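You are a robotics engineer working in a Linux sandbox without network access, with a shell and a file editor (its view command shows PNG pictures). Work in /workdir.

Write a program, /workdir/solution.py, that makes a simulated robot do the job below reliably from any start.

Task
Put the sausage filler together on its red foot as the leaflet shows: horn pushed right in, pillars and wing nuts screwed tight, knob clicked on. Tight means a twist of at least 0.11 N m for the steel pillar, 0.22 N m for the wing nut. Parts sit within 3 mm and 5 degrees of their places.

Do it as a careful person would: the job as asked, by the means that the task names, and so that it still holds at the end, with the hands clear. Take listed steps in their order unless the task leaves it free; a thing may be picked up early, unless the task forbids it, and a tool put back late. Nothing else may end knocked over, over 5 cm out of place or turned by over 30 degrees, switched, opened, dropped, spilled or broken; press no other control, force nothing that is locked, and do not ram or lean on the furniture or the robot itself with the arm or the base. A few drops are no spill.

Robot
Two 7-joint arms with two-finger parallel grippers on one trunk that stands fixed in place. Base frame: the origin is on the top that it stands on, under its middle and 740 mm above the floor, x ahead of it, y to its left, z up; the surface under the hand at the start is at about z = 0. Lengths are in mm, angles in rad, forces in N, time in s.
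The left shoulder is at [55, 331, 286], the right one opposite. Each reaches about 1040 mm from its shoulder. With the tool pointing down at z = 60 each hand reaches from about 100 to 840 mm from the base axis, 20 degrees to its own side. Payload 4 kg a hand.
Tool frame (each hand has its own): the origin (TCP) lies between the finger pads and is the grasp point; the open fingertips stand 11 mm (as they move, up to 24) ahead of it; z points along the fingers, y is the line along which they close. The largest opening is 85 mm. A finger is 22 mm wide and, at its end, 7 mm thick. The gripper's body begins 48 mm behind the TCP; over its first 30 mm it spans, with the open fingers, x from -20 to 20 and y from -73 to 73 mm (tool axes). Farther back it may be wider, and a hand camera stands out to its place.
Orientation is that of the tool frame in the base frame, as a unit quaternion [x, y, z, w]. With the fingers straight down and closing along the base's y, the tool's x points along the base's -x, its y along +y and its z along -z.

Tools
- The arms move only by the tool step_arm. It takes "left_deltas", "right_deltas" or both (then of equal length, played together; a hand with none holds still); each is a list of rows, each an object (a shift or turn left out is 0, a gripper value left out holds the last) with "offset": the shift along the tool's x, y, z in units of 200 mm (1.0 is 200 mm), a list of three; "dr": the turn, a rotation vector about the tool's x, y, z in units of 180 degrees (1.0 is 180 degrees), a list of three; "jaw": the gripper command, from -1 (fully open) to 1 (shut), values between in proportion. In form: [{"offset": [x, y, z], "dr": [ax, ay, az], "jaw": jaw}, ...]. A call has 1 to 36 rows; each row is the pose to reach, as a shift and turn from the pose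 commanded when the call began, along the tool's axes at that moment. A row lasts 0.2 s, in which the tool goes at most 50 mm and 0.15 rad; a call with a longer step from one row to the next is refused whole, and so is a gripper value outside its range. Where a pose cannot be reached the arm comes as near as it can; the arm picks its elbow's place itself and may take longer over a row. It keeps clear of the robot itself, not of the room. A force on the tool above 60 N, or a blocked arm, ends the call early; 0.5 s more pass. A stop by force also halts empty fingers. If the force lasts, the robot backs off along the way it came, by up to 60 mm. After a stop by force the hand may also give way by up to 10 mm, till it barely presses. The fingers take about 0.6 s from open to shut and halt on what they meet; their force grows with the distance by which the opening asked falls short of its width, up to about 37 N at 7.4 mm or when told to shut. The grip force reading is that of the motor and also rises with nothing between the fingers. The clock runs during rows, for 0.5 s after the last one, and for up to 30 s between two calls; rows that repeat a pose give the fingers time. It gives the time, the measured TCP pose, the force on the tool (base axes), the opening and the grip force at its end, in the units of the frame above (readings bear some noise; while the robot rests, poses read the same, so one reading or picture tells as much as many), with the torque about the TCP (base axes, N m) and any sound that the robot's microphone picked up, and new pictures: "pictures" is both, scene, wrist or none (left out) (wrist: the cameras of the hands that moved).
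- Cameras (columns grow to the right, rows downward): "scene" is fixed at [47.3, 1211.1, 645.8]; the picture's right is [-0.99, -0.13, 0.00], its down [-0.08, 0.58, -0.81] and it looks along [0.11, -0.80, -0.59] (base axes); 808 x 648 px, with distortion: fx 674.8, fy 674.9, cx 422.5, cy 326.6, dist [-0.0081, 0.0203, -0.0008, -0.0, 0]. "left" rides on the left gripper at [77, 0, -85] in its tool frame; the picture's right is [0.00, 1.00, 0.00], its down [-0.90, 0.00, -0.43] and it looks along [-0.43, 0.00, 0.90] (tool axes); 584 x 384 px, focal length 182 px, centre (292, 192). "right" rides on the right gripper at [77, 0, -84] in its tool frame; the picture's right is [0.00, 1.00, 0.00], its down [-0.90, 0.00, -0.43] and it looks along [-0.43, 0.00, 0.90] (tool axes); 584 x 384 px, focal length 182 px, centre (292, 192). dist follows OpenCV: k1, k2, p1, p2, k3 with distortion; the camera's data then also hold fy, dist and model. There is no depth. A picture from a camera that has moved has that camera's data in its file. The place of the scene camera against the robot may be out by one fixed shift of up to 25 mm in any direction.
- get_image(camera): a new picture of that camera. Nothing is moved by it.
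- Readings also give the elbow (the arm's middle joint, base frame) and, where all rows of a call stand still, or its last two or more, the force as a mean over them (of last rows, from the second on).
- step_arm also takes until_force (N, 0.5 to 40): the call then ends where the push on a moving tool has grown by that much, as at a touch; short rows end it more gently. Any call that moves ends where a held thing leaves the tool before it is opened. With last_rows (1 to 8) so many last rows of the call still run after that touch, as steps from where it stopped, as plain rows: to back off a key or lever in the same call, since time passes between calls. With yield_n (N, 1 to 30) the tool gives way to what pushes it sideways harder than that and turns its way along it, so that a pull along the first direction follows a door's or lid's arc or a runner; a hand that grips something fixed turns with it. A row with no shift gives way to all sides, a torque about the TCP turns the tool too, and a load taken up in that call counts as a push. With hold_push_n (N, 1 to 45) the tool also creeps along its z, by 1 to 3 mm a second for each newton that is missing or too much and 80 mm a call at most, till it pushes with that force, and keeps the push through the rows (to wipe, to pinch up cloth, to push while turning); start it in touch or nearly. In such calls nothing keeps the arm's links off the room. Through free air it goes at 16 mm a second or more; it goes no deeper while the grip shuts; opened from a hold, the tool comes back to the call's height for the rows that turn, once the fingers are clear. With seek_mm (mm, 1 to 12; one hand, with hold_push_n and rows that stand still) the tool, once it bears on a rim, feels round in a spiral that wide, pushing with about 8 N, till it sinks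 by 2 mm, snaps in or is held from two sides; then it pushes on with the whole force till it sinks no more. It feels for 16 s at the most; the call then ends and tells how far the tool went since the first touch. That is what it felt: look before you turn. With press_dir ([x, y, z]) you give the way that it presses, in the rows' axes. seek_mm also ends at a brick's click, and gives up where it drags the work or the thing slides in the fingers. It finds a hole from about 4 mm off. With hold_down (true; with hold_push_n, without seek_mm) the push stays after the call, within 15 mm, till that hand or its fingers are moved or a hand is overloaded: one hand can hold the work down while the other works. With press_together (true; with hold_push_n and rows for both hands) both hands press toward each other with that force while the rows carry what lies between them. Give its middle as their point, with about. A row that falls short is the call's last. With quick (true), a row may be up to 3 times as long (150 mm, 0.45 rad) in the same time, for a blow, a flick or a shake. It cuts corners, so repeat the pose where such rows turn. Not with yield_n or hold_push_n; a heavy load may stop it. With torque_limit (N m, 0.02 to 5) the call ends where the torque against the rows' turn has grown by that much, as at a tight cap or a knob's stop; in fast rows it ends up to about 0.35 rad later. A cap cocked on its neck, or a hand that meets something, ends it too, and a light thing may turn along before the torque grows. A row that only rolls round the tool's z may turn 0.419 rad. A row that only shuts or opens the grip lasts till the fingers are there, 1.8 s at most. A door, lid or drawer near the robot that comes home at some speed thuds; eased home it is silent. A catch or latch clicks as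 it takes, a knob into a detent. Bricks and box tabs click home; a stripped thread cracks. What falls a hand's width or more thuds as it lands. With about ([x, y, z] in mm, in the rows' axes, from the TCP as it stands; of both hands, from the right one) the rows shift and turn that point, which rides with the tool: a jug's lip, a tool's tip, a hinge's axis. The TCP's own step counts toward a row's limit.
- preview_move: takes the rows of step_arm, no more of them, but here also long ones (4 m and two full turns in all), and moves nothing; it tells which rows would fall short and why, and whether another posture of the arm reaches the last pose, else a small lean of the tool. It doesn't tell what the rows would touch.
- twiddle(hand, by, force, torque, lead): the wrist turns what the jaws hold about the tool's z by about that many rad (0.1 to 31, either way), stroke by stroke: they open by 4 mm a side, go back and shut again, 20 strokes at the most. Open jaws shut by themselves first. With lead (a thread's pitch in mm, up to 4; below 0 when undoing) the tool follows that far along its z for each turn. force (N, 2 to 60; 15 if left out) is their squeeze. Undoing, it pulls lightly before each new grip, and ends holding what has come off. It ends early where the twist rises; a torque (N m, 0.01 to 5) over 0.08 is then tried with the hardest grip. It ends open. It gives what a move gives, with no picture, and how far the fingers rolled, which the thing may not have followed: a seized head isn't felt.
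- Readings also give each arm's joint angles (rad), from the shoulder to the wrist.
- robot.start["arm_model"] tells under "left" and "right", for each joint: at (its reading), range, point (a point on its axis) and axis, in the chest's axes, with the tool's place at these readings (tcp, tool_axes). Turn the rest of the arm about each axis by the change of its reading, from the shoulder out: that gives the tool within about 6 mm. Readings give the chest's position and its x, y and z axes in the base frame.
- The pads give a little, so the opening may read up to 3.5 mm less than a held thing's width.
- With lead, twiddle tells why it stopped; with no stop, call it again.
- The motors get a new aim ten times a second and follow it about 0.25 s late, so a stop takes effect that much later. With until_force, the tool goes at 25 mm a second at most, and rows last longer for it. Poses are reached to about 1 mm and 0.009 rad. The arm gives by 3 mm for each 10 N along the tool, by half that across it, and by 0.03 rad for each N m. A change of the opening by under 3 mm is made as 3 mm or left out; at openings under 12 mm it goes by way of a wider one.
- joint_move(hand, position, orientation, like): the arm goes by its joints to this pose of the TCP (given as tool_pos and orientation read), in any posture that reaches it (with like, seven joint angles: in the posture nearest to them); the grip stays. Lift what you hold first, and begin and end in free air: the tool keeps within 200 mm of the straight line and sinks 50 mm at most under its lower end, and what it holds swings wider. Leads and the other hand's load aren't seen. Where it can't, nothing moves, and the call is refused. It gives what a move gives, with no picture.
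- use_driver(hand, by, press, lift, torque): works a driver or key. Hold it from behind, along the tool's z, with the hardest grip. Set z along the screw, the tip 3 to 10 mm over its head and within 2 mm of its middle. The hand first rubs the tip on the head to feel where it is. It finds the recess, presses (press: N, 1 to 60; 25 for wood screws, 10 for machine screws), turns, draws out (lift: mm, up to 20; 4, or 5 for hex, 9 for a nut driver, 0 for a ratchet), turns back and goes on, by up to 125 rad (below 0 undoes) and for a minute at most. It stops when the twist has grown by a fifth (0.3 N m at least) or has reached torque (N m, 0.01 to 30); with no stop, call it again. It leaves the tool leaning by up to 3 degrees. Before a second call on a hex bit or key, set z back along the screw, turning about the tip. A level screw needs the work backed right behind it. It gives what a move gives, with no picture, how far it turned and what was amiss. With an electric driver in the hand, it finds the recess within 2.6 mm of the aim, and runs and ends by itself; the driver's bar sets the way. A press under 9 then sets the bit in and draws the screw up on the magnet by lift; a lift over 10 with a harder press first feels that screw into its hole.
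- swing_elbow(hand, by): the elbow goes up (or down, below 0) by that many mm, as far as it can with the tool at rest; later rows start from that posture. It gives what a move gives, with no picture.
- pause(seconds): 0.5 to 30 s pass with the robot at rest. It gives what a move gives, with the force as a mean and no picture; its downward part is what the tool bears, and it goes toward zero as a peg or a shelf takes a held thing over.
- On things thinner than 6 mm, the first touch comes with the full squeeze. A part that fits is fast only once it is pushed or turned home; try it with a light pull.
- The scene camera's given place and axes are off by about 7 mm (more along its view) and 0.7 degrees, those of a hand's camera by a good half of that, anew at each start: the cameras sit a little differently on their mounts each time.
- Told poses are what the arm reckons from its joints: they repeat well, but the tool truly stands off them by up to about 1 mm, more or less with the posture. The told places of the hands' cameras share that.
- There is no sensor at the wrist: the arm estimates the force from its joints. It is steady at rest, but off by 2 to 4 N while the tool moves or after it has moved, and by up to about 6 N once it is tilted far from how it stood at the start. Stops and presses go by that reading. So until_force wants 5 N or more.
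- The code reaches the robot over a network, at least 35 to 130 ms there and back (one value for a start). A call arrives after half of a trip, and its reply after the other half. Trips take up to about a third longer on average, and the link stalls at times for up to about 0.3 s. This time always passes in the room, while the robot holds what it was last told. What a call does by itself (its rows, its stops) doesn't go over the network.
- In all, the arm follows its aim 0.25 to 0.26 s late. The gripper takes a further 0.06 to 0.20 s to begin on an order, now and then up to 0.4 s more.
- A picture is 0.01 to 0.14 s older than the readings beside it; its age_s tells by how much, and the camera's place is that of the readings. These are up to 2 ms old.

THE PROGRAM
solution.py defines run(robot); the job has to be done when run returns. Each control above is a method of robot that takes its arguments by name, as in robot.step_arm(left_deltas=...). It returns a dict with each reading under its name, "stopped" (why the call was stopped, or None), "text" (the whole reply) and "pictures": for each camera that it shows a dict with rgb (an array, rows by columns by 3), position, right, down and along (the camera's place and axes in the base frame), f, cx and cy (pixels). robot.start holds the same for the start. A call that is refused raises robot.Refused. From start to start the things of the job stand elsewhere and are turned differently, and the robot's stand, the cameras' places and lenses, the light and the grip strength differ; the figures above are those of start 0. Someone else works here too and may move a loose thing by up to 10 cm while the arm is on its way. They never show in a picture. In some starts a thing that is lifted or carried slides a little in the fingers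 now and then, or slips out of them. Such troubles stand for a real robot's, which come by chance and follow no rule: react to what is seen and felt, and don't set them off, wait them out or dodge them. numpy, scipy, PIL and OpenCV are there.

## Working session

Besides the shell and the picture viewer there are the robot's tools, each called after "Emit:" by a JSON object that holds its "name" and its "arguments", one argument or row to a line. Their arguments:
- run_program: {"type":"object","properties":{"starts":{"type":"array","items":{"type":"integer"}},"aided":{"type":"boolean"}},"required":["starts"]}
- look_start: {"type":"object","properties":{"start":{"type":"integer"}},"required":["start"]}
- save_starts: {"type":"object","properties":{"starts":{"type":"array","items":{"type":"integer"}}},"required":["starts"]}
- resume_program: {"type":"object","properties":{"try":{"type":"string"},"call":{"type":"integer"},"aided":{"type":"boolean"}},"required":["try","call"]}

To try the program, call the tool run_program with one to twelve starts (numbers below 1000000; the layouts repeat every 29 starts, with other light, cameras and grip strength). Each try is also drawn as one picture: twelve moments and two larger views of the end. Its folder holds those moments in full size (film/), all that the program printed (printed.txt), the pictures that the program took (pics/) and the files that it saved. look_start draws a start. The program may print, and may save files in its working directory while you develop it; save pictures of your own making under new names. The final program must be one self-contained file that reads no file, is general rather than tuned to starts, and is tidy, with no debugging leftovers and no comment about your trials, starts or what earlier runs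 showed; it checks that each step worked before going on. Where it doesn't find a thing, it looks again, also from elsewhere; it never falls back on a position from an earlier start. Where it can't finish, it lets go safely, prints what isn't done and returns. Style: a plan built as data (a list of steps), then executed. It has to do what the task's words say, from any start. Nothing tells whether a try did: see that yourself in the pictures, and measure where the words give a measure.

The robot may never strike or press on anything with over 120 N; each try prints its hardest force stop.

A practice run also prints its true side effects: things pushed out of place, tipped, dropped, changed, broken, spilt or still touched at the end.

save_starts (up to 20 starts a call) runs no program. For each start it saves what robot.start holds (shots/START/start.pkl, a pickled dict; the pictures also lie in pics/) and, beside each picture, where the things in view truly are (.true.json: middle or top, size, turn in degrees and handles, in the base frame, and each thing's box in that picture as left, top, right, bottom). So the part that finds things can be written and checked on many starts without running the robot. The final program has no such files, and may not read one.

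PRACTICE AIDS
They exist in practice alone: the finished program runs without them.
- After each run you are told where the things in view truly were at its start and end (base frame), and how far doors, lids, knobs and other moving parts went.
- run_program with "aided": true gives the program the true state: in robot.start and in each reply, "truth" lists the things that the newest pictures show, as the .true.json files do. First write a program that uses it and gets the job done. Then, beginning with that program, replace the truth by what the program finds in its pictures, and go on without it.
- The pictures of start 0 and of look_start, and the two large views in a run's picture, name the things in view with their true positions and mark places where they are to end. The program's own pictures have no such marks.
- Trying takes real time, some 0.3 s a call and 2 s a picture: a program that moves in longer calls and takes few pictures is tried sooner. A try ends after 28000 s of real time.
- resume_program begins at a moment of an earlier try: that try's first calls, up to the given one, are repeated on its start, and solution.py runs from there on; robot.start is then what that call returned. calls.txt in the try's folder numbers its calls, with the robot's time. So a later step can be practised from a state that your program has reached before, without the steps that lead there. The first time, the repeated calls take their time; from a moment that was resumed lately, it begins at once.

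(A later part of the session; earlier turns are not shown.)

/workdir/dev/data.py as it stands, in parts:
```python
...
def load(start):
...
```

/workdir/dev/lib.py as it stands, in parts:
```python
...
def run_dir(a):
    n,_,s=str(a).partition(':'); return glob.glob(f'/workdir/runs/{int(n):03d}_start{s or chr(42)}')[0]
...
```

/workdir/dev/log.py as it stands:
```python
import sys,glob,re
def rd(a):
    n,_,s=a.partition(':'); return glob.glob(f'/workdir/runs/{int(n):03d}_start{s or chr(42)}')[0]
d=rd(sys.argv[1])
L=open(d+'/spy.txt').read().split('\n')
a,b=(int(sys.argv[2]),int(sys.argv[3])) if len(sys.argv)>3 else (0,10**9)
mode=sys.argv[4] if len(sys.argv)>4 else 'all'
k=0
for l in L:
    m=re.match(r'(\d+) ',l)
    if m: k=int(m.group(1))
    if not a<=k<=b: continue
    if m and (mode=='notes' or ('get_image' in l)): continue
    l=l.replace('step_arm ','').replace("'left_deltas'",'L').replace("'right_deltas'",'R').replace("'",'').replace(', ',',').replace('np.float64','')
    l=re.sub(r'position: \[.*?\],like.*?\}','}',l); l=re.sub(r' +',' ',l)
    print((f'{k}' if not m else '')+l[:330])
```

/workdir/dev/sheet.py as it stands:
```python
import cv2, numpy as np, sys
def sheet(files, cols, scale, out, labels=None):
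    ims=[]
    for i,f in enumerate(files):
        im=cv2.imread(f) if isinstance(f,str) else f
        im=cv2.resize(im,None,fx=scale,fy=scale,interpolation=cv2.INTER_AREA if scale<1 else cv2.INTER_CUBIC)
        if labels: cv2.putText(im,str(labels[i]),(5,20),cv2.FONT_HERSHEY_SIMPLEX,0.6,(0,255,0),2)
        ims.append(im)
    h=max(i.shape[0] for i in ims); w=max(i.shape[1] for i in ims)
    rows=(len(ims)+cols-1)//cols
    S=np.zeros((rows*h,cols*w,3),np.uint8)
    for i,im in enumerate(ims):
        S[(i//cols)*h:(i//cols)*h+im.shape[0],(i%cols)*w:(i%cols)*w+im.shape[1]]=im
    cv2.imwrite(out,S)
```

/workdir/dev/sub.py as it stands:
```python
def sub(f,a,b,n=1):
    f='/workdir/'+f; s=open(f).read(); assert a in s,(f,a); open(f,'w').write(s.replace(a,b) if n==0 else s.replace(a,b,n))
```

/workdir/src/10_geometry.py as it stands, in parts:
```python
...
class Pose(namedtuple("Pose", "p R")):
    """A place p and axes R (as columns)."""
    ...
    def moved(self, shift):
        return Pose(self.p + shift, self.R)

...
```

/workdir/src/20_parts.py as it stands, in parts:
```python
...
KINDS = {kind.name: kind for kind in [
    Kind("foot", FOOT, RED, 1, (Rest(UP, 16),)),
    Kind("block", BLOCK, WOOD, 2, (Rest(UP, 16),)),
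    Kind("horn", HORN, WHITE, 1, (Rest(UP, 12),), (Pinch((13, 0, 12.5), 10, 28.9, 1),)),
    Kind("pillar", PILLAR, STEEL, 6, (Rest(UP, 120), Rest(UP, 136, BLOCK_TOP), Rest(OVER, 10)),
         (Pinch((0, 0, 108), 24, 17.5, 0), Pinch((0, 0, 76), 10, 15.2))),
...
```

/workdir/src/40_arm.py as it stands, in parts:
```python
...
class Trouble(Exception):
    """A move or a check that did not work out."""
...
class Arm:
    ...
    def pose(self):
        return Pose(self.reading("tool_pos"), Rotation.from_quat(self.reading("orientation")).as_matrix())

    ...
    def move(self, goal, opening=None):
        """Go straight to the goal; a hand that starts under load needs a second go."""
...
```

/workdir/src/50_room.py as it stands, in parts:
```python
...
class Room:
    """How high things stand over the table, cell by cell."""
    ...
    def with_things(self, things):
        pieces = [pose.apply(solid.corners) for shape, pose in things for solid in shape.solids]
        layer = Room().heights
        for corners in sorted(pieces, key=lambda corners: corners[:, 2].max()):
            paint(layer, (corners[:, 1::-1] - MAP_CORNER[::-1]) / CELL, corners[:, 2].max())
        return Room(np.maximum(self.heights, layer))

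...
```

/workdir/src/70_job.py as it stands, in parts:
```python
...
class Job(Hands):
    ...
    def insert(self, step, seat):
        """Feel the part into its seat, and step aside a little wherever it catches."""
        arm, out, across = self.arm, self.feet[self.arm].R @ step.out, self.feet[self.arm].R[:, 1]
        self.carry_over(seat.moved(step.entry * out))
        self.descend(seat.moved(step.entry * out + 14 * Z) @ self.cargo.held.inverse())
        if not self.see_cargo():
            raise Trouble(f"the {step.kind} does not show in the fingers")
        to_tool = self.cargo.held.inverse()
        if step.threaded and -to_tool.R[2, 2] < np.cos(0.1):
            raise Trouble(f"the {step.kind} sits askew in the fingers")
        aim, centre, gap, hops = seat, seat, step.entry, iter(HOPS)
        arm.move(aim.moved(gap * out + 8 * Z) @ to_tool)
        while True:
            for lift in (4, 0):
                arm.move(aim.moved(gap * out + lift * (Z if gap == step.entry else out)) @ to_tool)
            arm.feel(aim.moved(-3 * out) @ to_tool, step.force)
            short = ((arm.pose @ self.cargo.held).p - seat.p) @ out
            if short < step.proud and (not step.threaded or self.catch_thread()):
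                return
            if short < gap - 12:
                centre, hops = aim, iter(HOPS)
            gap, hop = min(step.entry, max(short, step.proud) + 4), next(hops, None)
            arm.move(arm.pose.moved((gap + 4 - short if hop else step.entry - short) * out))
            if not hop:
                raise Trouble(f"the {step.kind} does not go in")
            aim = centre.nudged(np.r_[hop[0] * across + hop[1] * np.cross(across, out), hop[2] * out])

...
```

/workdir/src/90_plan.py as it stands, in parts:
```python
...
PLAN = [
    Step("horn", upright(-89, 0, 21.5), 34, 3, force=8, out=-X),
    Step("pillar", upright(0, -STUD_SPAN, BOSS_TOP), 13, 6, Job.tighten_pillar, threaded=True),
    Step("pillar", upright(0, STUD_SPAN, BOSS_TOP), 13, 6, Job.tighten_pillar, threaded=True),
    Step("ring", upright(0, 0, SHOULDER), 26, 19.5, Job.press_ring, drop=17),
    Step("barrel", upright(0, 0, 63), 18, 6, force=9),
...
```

```bash
cd /workdir && python3 - <<'EOF'
import sys; sys.path.insert(0,'dev')
from sub import sub
sub('src/70_job.py','''            arm.move(arm.pose.moved((gap + 4 - short if hop else step.entry - short) * out))
            if not hop:
                raise Trouble(f"the {step.kind} does not go in")
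''','''            arm.move(arm.pose.moved(((step.entry if hop is None else gap + 4) - short) * out))
            if hop is None:
                raise Trouble(f"the {step.kind} does not go in")
''')
EOF
python3 dev/log.py 42:59 0 175 notes | grep -v sightings | cut -c1-220
```

```text
67 # search foot (array([189., 47., 37.]),no truth)
67 # > circle 
75 # fit foot n=8 sup=0.71 moved [ 4.41 0.42 -0. ] no truth
75 # > circle 
85 # fit foot n=9 sup=0.74 moved [-0.68 0.51 0. ] no truth
85 # search block (array([301.,167., 8.]),err [ 0.4 -0.58 -5. ] yaw 144.4/-35.0 tilt 0.0/0 z0 [0.0,25.0])
85 # search horn (array([410.,208., 13.]),err [-0.64 0.03 -0.36] yaw -74.2/-164.0 tilt 0.0/90 z0 [0.0,25.0])
85 # search pillar (array([277.,185., 88.]),err [-0.24 0.03 0.2 ] yaw 22.5/-125.0 tilt 0.0/0 z0 [16.0,161.0])
85 # search pillar (array([326.,150., 88.]),err [-0.31 0.18 0.2 ] yaw 24.3/-125.0 tilt 0.0/0 z0 [16.0,161.0])
85 # search ring (array([ -0.,122., 4.]),err [-0.39 -0.31 0. ] yaw -0.0/0.0 tilt 0.0/0 z0 [0.0,8.0])
85 # search barrel (array([121.,202., 45.]),err [-0.26 0.27 0. ] yaw -0.0/-163.0 tilt 0.0/0 z0 [0.0,90.0])
85 # search piston (array([192.,-74., 66.]),err [0.06 0.08 0. ] yaw -0.0/173.0 tilt 0.0/0 z0 [0.0,132.0])
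85 # search crossbar (array([200.,394., 7.]),err [-1.24 0.22 0. ] yaw 62.3/62.0 tilt 0.0/0 z0 [0.0,14.0])
85 # search nut (array([332.,392., 10.]),err [-0.52 -0.08 -0.75] yaw 56.1/-125.0 tilt 0.0/0 z0 [0.0,21.0])
85 # search nut (array([513.,204., 10.]),err [-1.01 0.12 -0.75] yaw 134.2/133.0 tilt 0.0/0 z0 [0.0,21.0])
85 # search buffer (array([159.,129., 7.]),err [-0.45 -0.43 0. ] yaw -0.0/118.0 tilt 0.0/0 z0 [0.0,14.0])
85 # search knob (array([ 124.,-210., 16.]),err [ 0.43 -0.73 -0.5 ] yaw -0.0/108.0 tilt 0.0/0 z0 [0.0,33.0])
85 # =========== STEP 0 horn at spy call 85
85 # > take buffer right tilt 7 fits False [158.55 128.57 0. ]->[370. 32.36 0. ]
89 # fit pillar n=1 sup=0.00 moved [0.33 0.21 0. ] err [ -3.91 -67.77 79.2 ] yaw 22.5/48.0 tilt 0.0/90 z0 [-5.0,23.0]
89 # fit pillar n=1 sup=0.02 moved [0.61 3.96 0. ] err [ -0.13 -64.02 79.2 ] yaw 22.8/48.0 tilt 0.0/90 z0 [-5.0,23.0]
89 # fit pillar n=1 sup=0.02 moved [2.09 1.27 0. ] err [ -0.39 -63.67 79.2 ] yaw 22.7/48.0 tilt 0.0/90 z0 [-5.0,23.0]
89 # fit pillar n=1 sup=0.00 moved [ 0.26 -0.39 0. ] err [ -5.73 -65.33 79.2 ] yaw 22.6/48.0 tilt 0.0/90 z0 [-5.0,23.0]
89 # fit pillar n=1 sup=0.00 moved [0.13 0.12 0. ] err [ -7.6 -67.85 79.2 ] yaw 22.5/48.0 tilt 0.0/90 z0 [-5.0,23.0]
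89 # fit pillar n=1 sup=0.00 moved [ 0.02 -0.21 0. ] err [ -5.97 -71.22 79.2 ] yaw 22.5/48.0 tilt 0.0/90 z0 [-5.0,23.0]
89 # fit pillar n=1 sup=0.00 moved [0.05 0.3 0. ] err [ -2.44 -70.71 79.2 ] yaw 22.5/48.0 tilt 0.0/90 z0 [-5.0,23.0]
89 # fit pillar n=1 sup=0.02 moved [-0.68 -0.42 0. ] err [ 2.08 -68.39 79.2 ] yaw 22.6/48.0 tilt 0.0/90 z0 [-5.0,23.0]
89 # fit pillar n=1 sup=0.02 moved [-2.02 0.38 0. ] err [ -0.6 -63.48 79.2 ] yaw 22.7/48.0 tilt 0.0/90 z0 [-5.0,23.0]
89 # fit pillar n=1 sup=0.02 moved [ 0.89 -1.39 0. ] err [ -1.18 -62.7 79.2 ] yaw 22.7/48.0 tilt 0.0/90 z0 [-5.0,23.0]
89 # fit pillar n=1 sup=0.02 moved [4.57 0.38 0. ] err [ -1.83 -60.94 79.2 ] yaw 22.5/48.0 tilt 0.0/90 z0 [-5.0,23.0]
89 # fit pillar n=1 sup=0.00 moved [-0.26 0.04 0. ] err [-10.17 -63.82 79.2 ] yaw 22.5/48.0 tilt 0.0/90 z0 [-5.0,23.0]
89 # fit pillar n=1 sup=0.00 moved [-0.01 0.14 0. ] err [-11.25 -67.84 79.2 ] yaw 22.5/48.0 tilt 0.0/90 z0 [-5.0,23.0]
89 # fit pillar n=1 sup=0.00 moved [-0.13 0.21 0. ] err [-10.03 -71.88 79.2 ] yaw 22.5/48.0 tilt 0.0/90 z0 [-5.0,23.0]
89 # fit pillar n=1 sup=0.00 moved [0.07 0.11 0. ] err [ -6.33 -74.52 79.2 ] yaw 22.6/48.0 tilt 0.0/90 z0 [-5.0,23.0]
89 # fit pillar n=1 sup=0.00 moved [0.02 0.3 0. ] err [ -2.06 -74.33 79.2 ] yaw 22.5/48.0 tilt 0.0/90 z0 [-5.0,23.0]
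89 # fit pillar n=1 sup=0.02 moved [2.96 0.87 0. ] err [ 4.38 -71.21 79.2 ] yaw 22.6/48.0 tilt 0.0/90 z0 [-5.0,23.0]
89 ## horn: the pillar is not where it was
89 # > recover 
90 # > look_round 
90 # > circle 
99 # fit block n=4 sup=0.02 moved [-0.07 1.91 0. ] err [ 0.33 2.33 -5. ] yaw 145.0/-35.0 tilt 0.0/0 z0 [0.0,25.0]
99 # fit block n=4 sup=0.03 moved [ 3.9 -1.74 0. ] err [ 7.8 -1.32 -5. ] yaw 145.5/-35.0 tilt 0.0/0 z0 [0.0,25.0]
99 # fit block n=4 sup=0.03 moved [0.26 1.35 0. ] err [ 2.4 4.8 -5. ] yaw 144.6/-35.0 tilt 0.0/0 z0 [0.0,25.0]
99 # fit block n=4 sup=0.03 moved [0.23 1.53 0. ] err [-1.12 4.98 -5. ] yaw 143.1/-35.0 tilt 0.0/0 z0 [0.0,25.0]
99 # fit block n=4 sup=0.02 moved [ 0.34 -0.33 0. ] err [-2.76 0.1 -5. ] yaw 144.8/-35.0 tilt 0.0/0 z0 [0.0,25.0]
99 # fit block n=4 sup=0.03 moved [ 0.21 -1.2 0. ] err [-1.15 -3.81 -5. ] yaw 142.9/-35.0 tilt 0.0/0 z0 [0.0,25.0]
99 # fit block n=4 sup=0.03 moved [ 3.19 -1.81 0. ] err [ 5.34 -4.42 -5. ] yaw 140.7/-35.0 tilt 0.0/0 z0 [0.0,25.0]
99 # fit block n=4 sup=0.04 moved [ 1.93 -0.25 0. ] err [ 9.33 0.17 -5. ] yaw 144.3/-35.0 tilt 0.0/0 z0 [0.0,25.0]
99 # fit block n=4 sup=0.04 moved [ 4.24 -0.84 0. ] err [10.31 3.7 -5. ] yaw 143.6/-35.0 tilt 0.0/0 z0 [0.0,25.0]
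99 # fit block n=4 sup=0.03 moved [1.01 1.34 0. ] err [ 3.57 8.42 -5. ] yaw 143.8/-35.0 tilt 0.0/0 z0 [0.0,25.0]
99 # fit block n=4 sup=0.03 moved [-0.25 1.18 0. ] err [-2.01 8.25 -5. ] yaw 144.7/-35.0 tilt 0.0/0 z0 [0.0,25.0]
99 # fit block n=4 sup=0.02 moved [0.34 1.17 0. ] err [-4.93 5.71 -5. ] yaw 144.6/-35.0 tilt 0.0/0 z0 [0.0,25.0]
99 # fit block n=4 sup=0.02 moved [-0.51 -0.26 0. ] err [-7.11 0.16 -5. ] yaw 143.6/-35.0 tilt 0.0/0 z0 [0.0,25.0]
99 # fit block n=4 sup=0.03 moved [-2.83 -1.62 0. ] err [-8.09 -5.31 -5. ] yaw 142.9/-35.0 tilt 0.0/0 z0 [0.0,25.0]
99 # fit block n=4 sup=0.04 moved [ 1.97 -3.94 0. ] err [ 0.21 -10.18 -5. ] yaw 142.2/-35.0 tilt 0.0/0 z0 [0.0,25.0]
99 # fit block n=4 sup=0.04 moved [ 0.89 -1.27 0. ] err [ 3.46 -7.51 -5. ] yaw 143.8/-35.0 tilt 0.0/0 z0 [0.0,25.0]
99 # fit block n=4 sup=0.03 moved [0.9 0.6 0. ] err [ 6.96 -3.09 -5. ] yaw 146.0/-35.0 tilt 0.0/0 z0 [0.0,25.0]
99 # fit barrel n=4 sup=0.63 moved [0.26 0.11 0. ] err [0. 0.37 0. ] yaw -0.0/-163.0 tilt 0.0/0 z0 [0.0,90.0]
99 # fit buffer n=4 sup=0.02 moved [ 2.01 -1.69 0. ] err [ 1.56 -2.12 0. ] yaw -60.0/118.0 tilt 0.0/0 z0 [0.0,14.0]
99 # fit buffer n=4 sup=0.02 moved [0.41 0.51 0. ] err [3.46 0.08 0. ] yaw -60.0/118.0 tilt 0.0/0 z0 [0.0,14.0]
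99 # fit buffer n=4 sup=0.03 moved [-0.73 1.74 0. ] err [0.57 4.34 0. ] yaw -60.0/118.0 tilt 0.0/0 z0 [0.0,14.0]
99 # fit buffer n=4 sup=0.03 moved [1.41 0.36 0. ] err [-0.8 2.96 0. ] yaw -60.0/118.0 tilt 0.0/0 z0 [0.0,14.0]
99 # fit buffer n=4 sup=0.02 moved [0.49 0.47 0. ] err [-3.46 0.04 0. ] yaw -60.0/118.0 tilt 0.0/0 z0 [0.0,14.0]
99 # fit buffer n=4 sup=0.02 moved [ 1.37 -1.34 0. ] err [-0.83 -4.81 0. ] yaw -60.0/118.0 tilt 0.0/0 z0 [0.0,14.0]
99 # fit buffer n=4 sup=0.02 moved [-0.43 0.52 0. ] err [ 0.86 -2.94 0. ] yaw -60.0/118.0 tilt 0.0/0 z0 [0.0,14.0]
99 # fit buffer n=4 sup=0.02 moved [-1. 2.59 0. ] err [5.55 2.15 0. ] yaw -60.0/118.0 tilt 0.0/0 z0 [0.0,14.0]
99 # fit buffer n=4 sup=0.02 moved [ 0.8 -0.68 0. ] err [6.01 3. 0. ] yaw -60.0/118.0 tilt 0.0/0 z0 [0.0,14.0]
99 # fit buffer n=4 sup=0.03 moved [-0.19 -0.64 0. ] err [1.52 5.58 0. ] yaw -60.0/118.0 tilt 0.0/0 z0 [0.0,14.0]
99 # fit buffer n=4 sup=0.03 moved [ 3.06 -1.88 0. ] err [0.45 4.34 0. ] yaw -60.0/118.0 tilt 0.0/0 z0 [0.0,14.0]
99 # fit buffer n=4 sup=0.04 moved [-1.38 2.99 0. ] err [-7.5 6.67 0. ] yaw -60.0/118.0 tilt 0.0/0 z0 [0.0,14.0]
99 # fit buffer n=4 sup=0.03 moved [ 2.18 -1.61 0. ] err [-5.27 -2.05 0. ] yaw -60.0/118.0 tilt 0.0/0 z0 [0.0,14.0]
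99 # fit buffer n=4 sup=0.03 moved [-0.19 1.36 0. ] err [-6.31 -3.19 0. ] yaw -60.0/118.0 tilt 0.0/0 z0 [0.0,14.0]
99 # fit buffer n=4 sup=0.02 moved [-0.32 0.01 0. ] err [-2.93 -7.08 0. ] yaw -60.0/118.0 tilt 0.0/0 z0 [0.0,14.0]
99 # fit buffer n=4 sup=0.02 moved [-2.4 2.37 0. ] err [-0.69 -4.72 0. ] yaw -60.0/118.0 tilt 0.0/0 z0 [0.0,14.0]
99 # fit buffer n=4 sup=0.02 moved [-3.38 2.64 0. ] err [ 1.83 -1.91 0. ] yaw -60.0/118.0 tilt 0.0/0 z0 [0.0,14.0]
99 # search block LOST
99 # search pillar LOST
99 # search buffer LOST
99 # truth {name: white filling horn,centre: [411.0,208.0,13.0],size: [29.0,25.0,102.0],yaw: -164.0,tilt: 90,foot_top_z: [0.0,25.0]}
99 # > look_round 
99 # > circle 
108 # fit horn n=4 sup=0.72 moved [ 0.04 -0.06 0. ] err [-0.59 -0.03 -0.36] yaw -74.1/-164.0 tilt 0.0/90 z0 [0.0,25.0]
108 # fit pillar n=4 sup=0.03 moved [ 0.25 -0.81 0. ] err [ 44.95 -103.63 79.2 ] yaw 29.6/48.0 tilt 0.0/90 z0 [-5.0,23.0]
108 # fit pillar n=4 sup=0.03 moved [-1.37 -1.15 0. ] err [ 46.82 -103.97 79.2 ] yaw 37.6/48.0 tilt 0.0/90 z0 [-5.0,23.0]
108 # fit pillar n=4 sup=0.03 moved [0.94 1.33 0. ] err [ 47.39 -98.46 79.2 ] yaw 37.3/48.0 tilt 0.0/90 z0 [-5.0,23.0]
108 # fit pillar n=4 sup=0.03 moved [0.03 0.78 0. ] err [ 42.98 -99.01 79.2 ] yaw 28.3/48.0 tilt 0.0/90 z0 [-5.0,23.0]
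108 # fit pillar n=4 sup=0.02 moved [ 0.46 -1.13 0. ] err [ 41.65 -103.95 79.2 ] yaw 31.2/48.0 tilt 0.0/90 z0 [-5.0,23.0]
108 # fit pillar n=4 sup=0.02 moved [ 0.52 -0.92 0. ] err [ 43.47 -106.78 79.2 ] yaw 11.0/48.0 tilt 0.0/90 z0 [-5.0,23.0]
108 # fit pillar n=4 sup=0.03 moved [-0.01 1.02 0. ] err [ 46.44 -104.83 79.2 ] yaw 18.2/48.0 tilt 0.0/90 z0 [-5.0,23.0]
108 # fit pillar n=4 sup=0.04 moved [ 0.69 -1.12 0. ] err [ 52.38 -103.94 79.2 ] yaw 21.4/48.0 tilt 0.0/90 z0 [-5.0,23.0]
108 # fit pillar n=4 sup=0.03 moved [-0.97 0.39 0. ] err [ 49.38 -98.31 79.2 ] yaw 34.7/48.0 tilt 0.0/90 z0 [-5.0,23.0]
108 # fit pillar n=4 sup=0.04 moved [ 0.65 -1.01 0. ] err [ 47.51 -97.17 79.2 ] yaw 12.4/48.0 tilt 0.0/90 z0 [-5.0,23.0]
108 # fit pillar n=4 sup=0.03 moved [-0.21 -0.99 0. ] err [ 42.32 -97.16 79.2 ] yaw 24.9/48.0 tilt 0.0/90 z0 [-5.0,23.0]
108 # fit pillar n=4 sup=0.02 moved [1.37 0.49 0. ] err [ 40.4 -98.21 79.2 ] yaw 8.1/48.0 tilt 0.0/90 z0 [-5.0,23.0]
108 # fit pillar n=4 sup=0.02 moved [-0.14 -1.45 0. ] err [ 37.56 -104.27 79.2 ] yaw 20.4/48.0 tilt 0.0/90 z0 [-5.0,23.0]
108 # fit pillar n=4 sup=0.02 moved [0.83 0.25 0. ] err [ 39.87 -106.68 79.2 ] yaw 7.6/48.0 tilt 0.0/90 z0 [-5.0,23.0]
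108 # fit pillar n=4 sup=0.02 moved [0.15 0.26 0. ] err [ 42.68 -109.22 79.2 ] yaw 21.0/48.0 tilt 0.0/90 z0 [-5.0,23.0]
108 # fit pillar n=4 sup=0.03 moved [ 1.79 -0.03 0. ] err [ 48.65 -109.51 79.2 ] yaw 4.8/48.0 tilt 0.0/90 z0 [-5.0,23.0]
108 # fit pillar n=4 sup=0.03 moved [-0.71 -0.14 0. ] err [ 49.65 -107.08 79.2 ] yaw 21.5/48.0 tilt 0.0/90 z0 [-5.0,23.0]
108 # search block LOST
108 # search pillar LOST
108 # search pillar LOST
108 # search buffer LOST
108 # truth {name: white filling horn,centre: [411.0,208.0,13.0],size: [29.0,25.0,102.0],yaw: -164.0,tilt: 90,foot_top_z: [0.0,25.0]}
108 # > look_round 
108 # > circle 
116 # fit horn n=4 sup=0.73 moved [ 0.08 -0.03 0. ] err [-0.51 -0.06 -0.36] yaw -74.1/-164.0 tilt 0.0/90 z0 [0.0,25.0]
116 # search block LOST
116 # search pillar LOST
116 # search pillar LOST
116 # search buffer LOST
116 # truth {name: white filling horn,centre: [411.0,208.0,13.0],size: [29.0,25.0,102.0],yaw: -164.0,tilt: 90,foot_top_z: [0.0,25.0]}
116 # > look_round 
116 # > circle 
124 # fit horn n=4 sup=0.72 moved [ 0.08 -0.15 0. ] err [-0.43 -0.21 -0.36] yaw -74.1/-164.0 tilt 0.0/90 z0 [0.0,25.0]
124 # search block LOST
124 # search pillar LOST
124 # search pillar LOST
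124 # search buffer LOST
124 # truth {name: white filling horn,centre: [411.0,208.0,13.0],size: [29.0,25.0,102.0],yaw: -164.0,tilt: 90,foot_top_z: [0.0,25.0]}
124 # > take horn right tilt 7 fits True [410.57 207.79 0.14]->[134.99 105.26 21.5 ]
128 # fit horn n=1 sup=0.66 moved [ 0.61 -0.31 0. ] err [ 0.18 -0.52 -0.36] yaw -74.0/-164.0 tilt 0.0/90 z0 [0.0,25.0]
130 # feel False short [0.63 0.6 0.51] 
132 # fit horn n=1 sup=0.61 moved [-0.29 -0.02 0. ] err [-0.11 -0.54 -0.36] yaw -74.0/-164.0 tilt 0.0/90 z0 [0.0,25.0]
133 # feel False short [0.92 0.72 0.21] 
135 # > insert 
135 # > carry_over 
138 # feel False short [-0.04 0.56 -0.46] [111.69 129.44 39.03]
139 # > see_cargo 
140 # fit horn n=1 sup=0.68 moved [ 0.02 0.16 -0.61] err [-0.02 -0.16 -0.49] yaw -44.7/-135.0 tilt 1.1/90 z0 [35.0,61.0]
140 # fit horn n=1 sup=0.73 moved [ 0.25 -0.09 -1.73] err [ 0.2 -0.41 -1.6 ] yaw -44.7/-135.0 tilt 0.9/90 z0 [35.0,61.0]
140 # fit horn n=1 sup=0.73 moved [ 0.25 -0.1 3.25] err [ 0.2 -0.42 -1.62] yaw -44.7/-135.0 tilt 0.9/90 z0 [35.0,61.0]
140 # fit horn n=1 sup=0.73 moved [ 0.27 -0.13 8.13] err [ 0.23 -0.45 -1.74] yaw -44.7/-135.0 tilt 0.8/90 z0 [35.0,61.0]
144 # feel True short [-2.49 2.77 -0.2 ] [135.23 105.7 21.44]
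144 # > let_go 
145 # > shows_in_place 
148 # fit horn n=1 sup=0.73 moved [-1.41 0.85 -2.21] err [-0.64 -0.28 -0.21] yaw -44.9/-135.0 tilt 2.5/93 z0 [17.0,47.0]
148 ## horn: done
148 # =========== STEP 1 pillar at spy call 148
```

View /workdir/runs/042_start59/film.png

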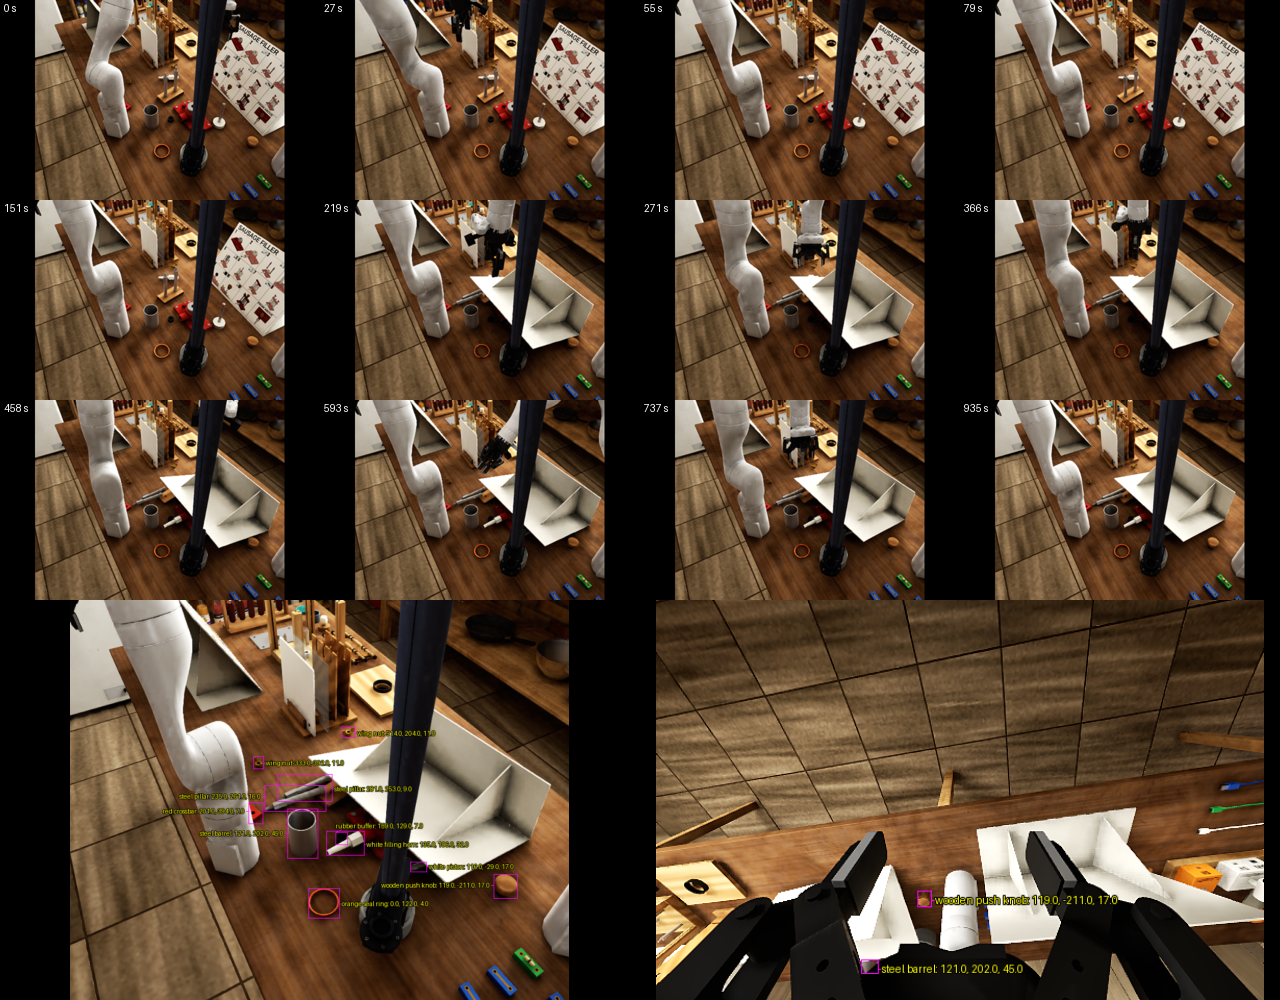

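```bash
cd /workdir && python3 dev/log.py 42:59 67 89 | grep -v -e sightings -e '# search' -e '# fit' | cut -c1-260; cat > /tmp/m.py <<'EOF'
import sys; sys.path.insert(0,'/workdir/dev')
from lib import *
st=pickle.load(open(run_dir(sys.argv[1])+'/state0.pkl','rb')); H=st['others'].astype(np.float32)
R=Room(H).with_things([(KINDS[n].shape,Pose(*p[0])) for n,p in zip(['foot','block']+[s.kind for s in PLAN],st['parts']) if p[0]]).heights
xs,ys=(-100,750),(-700,900)
h=R[int((xs[0]+300)/2):int((xs[1]+300)/2),int((ys[0]+1300)/2):int((ys[1]+1300)/2)][::-1,::-1]
im=cv2.applyColorMap(np.clip(h*0.9,0,255).astype(np.uint8),cv2.COLORMAP_JET); im[h<0]=40
for x in range(0,750,100): cv2.putText(im,str(x),(0,int((xs[1]-x)/2)),0,0.35,(255,255,255))
for y in range(-600,900,100): cv2.putText(im,str(y),(int((ys[1]-y)/2)-8,420),0,0.35,(255,255,255))
cv2.imwrite('/workdir/dev/out/a.png',im)
EOF
cp /tmp/m.py dev/m.py; python3 dev/m.py 42:59
```

```text
67 # > circle 
68 125.7 joint_move {hand: right,} p=[245.8,34.7,313.7] F=[-0.1,-0.2,-0.2] T=[-0.06,-0.03,0.05] w=85.3 g=0.1 q=1.09,0.25,-0.00,1.55,0.00,1.34,-2.30 
70 131.0 joint_move {hand: right,} p=[245.4,34.3,188.8] F=[0.8,0.5,-1.0] T=[-0.18,0.19,0.13] w=85.3 g=0.1 q=1.07,0.37,-0.03,1.81,0.01,0.96,-0.81 
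72 136.5 joint_move {hand: right,} p=[245.5,34.1,188.9] F=[0.6,0.0,-1.1] T=[-0.19,0.13,0.05] w=85.3 g=0.0 q=1.07,0.37,-0.04,1.81,0.02,0.96,0.78 
74 141.7 joint_move {hand: right,} p=[245.6,33.9,189.1] F=[0.4,0.0,0.7] T=[-0.18,0.18,0.09] w=85.3 g=0.0 q=1.03,0.37,-0.08,1.81,0.04,0.96,2.27 
75 # > circle 
76 143.6 {R: 3} p=[246.4,34.1,308.1] F=[1.6,-0.5,-2.6] T=[-0.03,0.21,0.06] w=85.3 g=0.0 q=1.05,0.25,-0.06,1.57,0.01,1.32,2.29 
77 150.9 joint_move {hand: right,} p=[310.3,-680.0,359.4] F=[0.7,0.8,-2.2] T=[-0.18,0.28,0.05] w=85.3 g=0.1 q=-0.93,0.28,0.03,1.35,-0.01,1.51,0.01 
78 158.4 joint_move {hand: left,} p=[229.6,42.1,248.3] F=[0.1,-0.7,-0.2] T=[0.42,0.13,-0.03] w=85.3 g=0.1 q=0.98,0.13,-0.06,1.92,0.01,1.09,2.29 
80 163.6 joint_move {hand: left,} p=[230.0,41.8,189.1] F=[-0.1,-1.4,0.9] T=[0.31,0.06,-0.02] w=85.3 g=0.0 q=1.00,0.22,-0.03,2.03,0.01,0.89,0.80 
82 169.2 joint_move {hand: left,} p=[229.8,42.2,188.8] F=[0.2,-0.3,0.3] T=[0.21,0.05,-0.22] w=85.3 g=0.1 q=1.04,0.22,0.02,2.04,-0.01,0.89,-0.79 
84 174.4 joint_move {hand: left,} p=[229.9,42.0,189.2] F=[0.5,-0.2,0.2] T=[0.08,0.14,-0.17] w=85.3 g=0.1 q=1.04,0.21,0.00,2.04,0.00,0.88,-2.30 
85 # =========== STEP 0 horn at spy call 85
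85 # > take buffer right tilt 7 fits False [158.55 128.57 0. ]->[370. 32.36 0. ]
86 205.5 {L: 2} p=[229.9,41.8,246.1] F=[0.5,-1.8,-0.3] T=[0.31,0.22,-0.43] w=85.3 g=0.1 q=1.04,0.13,0.00,1.93,0.00,1.07,-2.30 
87 212.9 joint_move {hand: left,} p=[309.9,679.8,359.8] F=[0.1,-0.6,-0.6] T=[0.35,0.11,-0.11] w=85.3 g=0.0 q=-0.92,0.28,0.05,1.36,-0.01,1.50,0.01 
88 219.4 joint_move {hand: right,} p=[158.2,128.7,302.0] F=[0.5,0.1,-0.7] T=[-0.01,0.17,0.06] w=85.3 g=0.0 q=1.25,0.33,-0.06,1.49,-0.08,1.24,0.81 
89 ## horn: the pillar is not where it was
89 # > recover 
```

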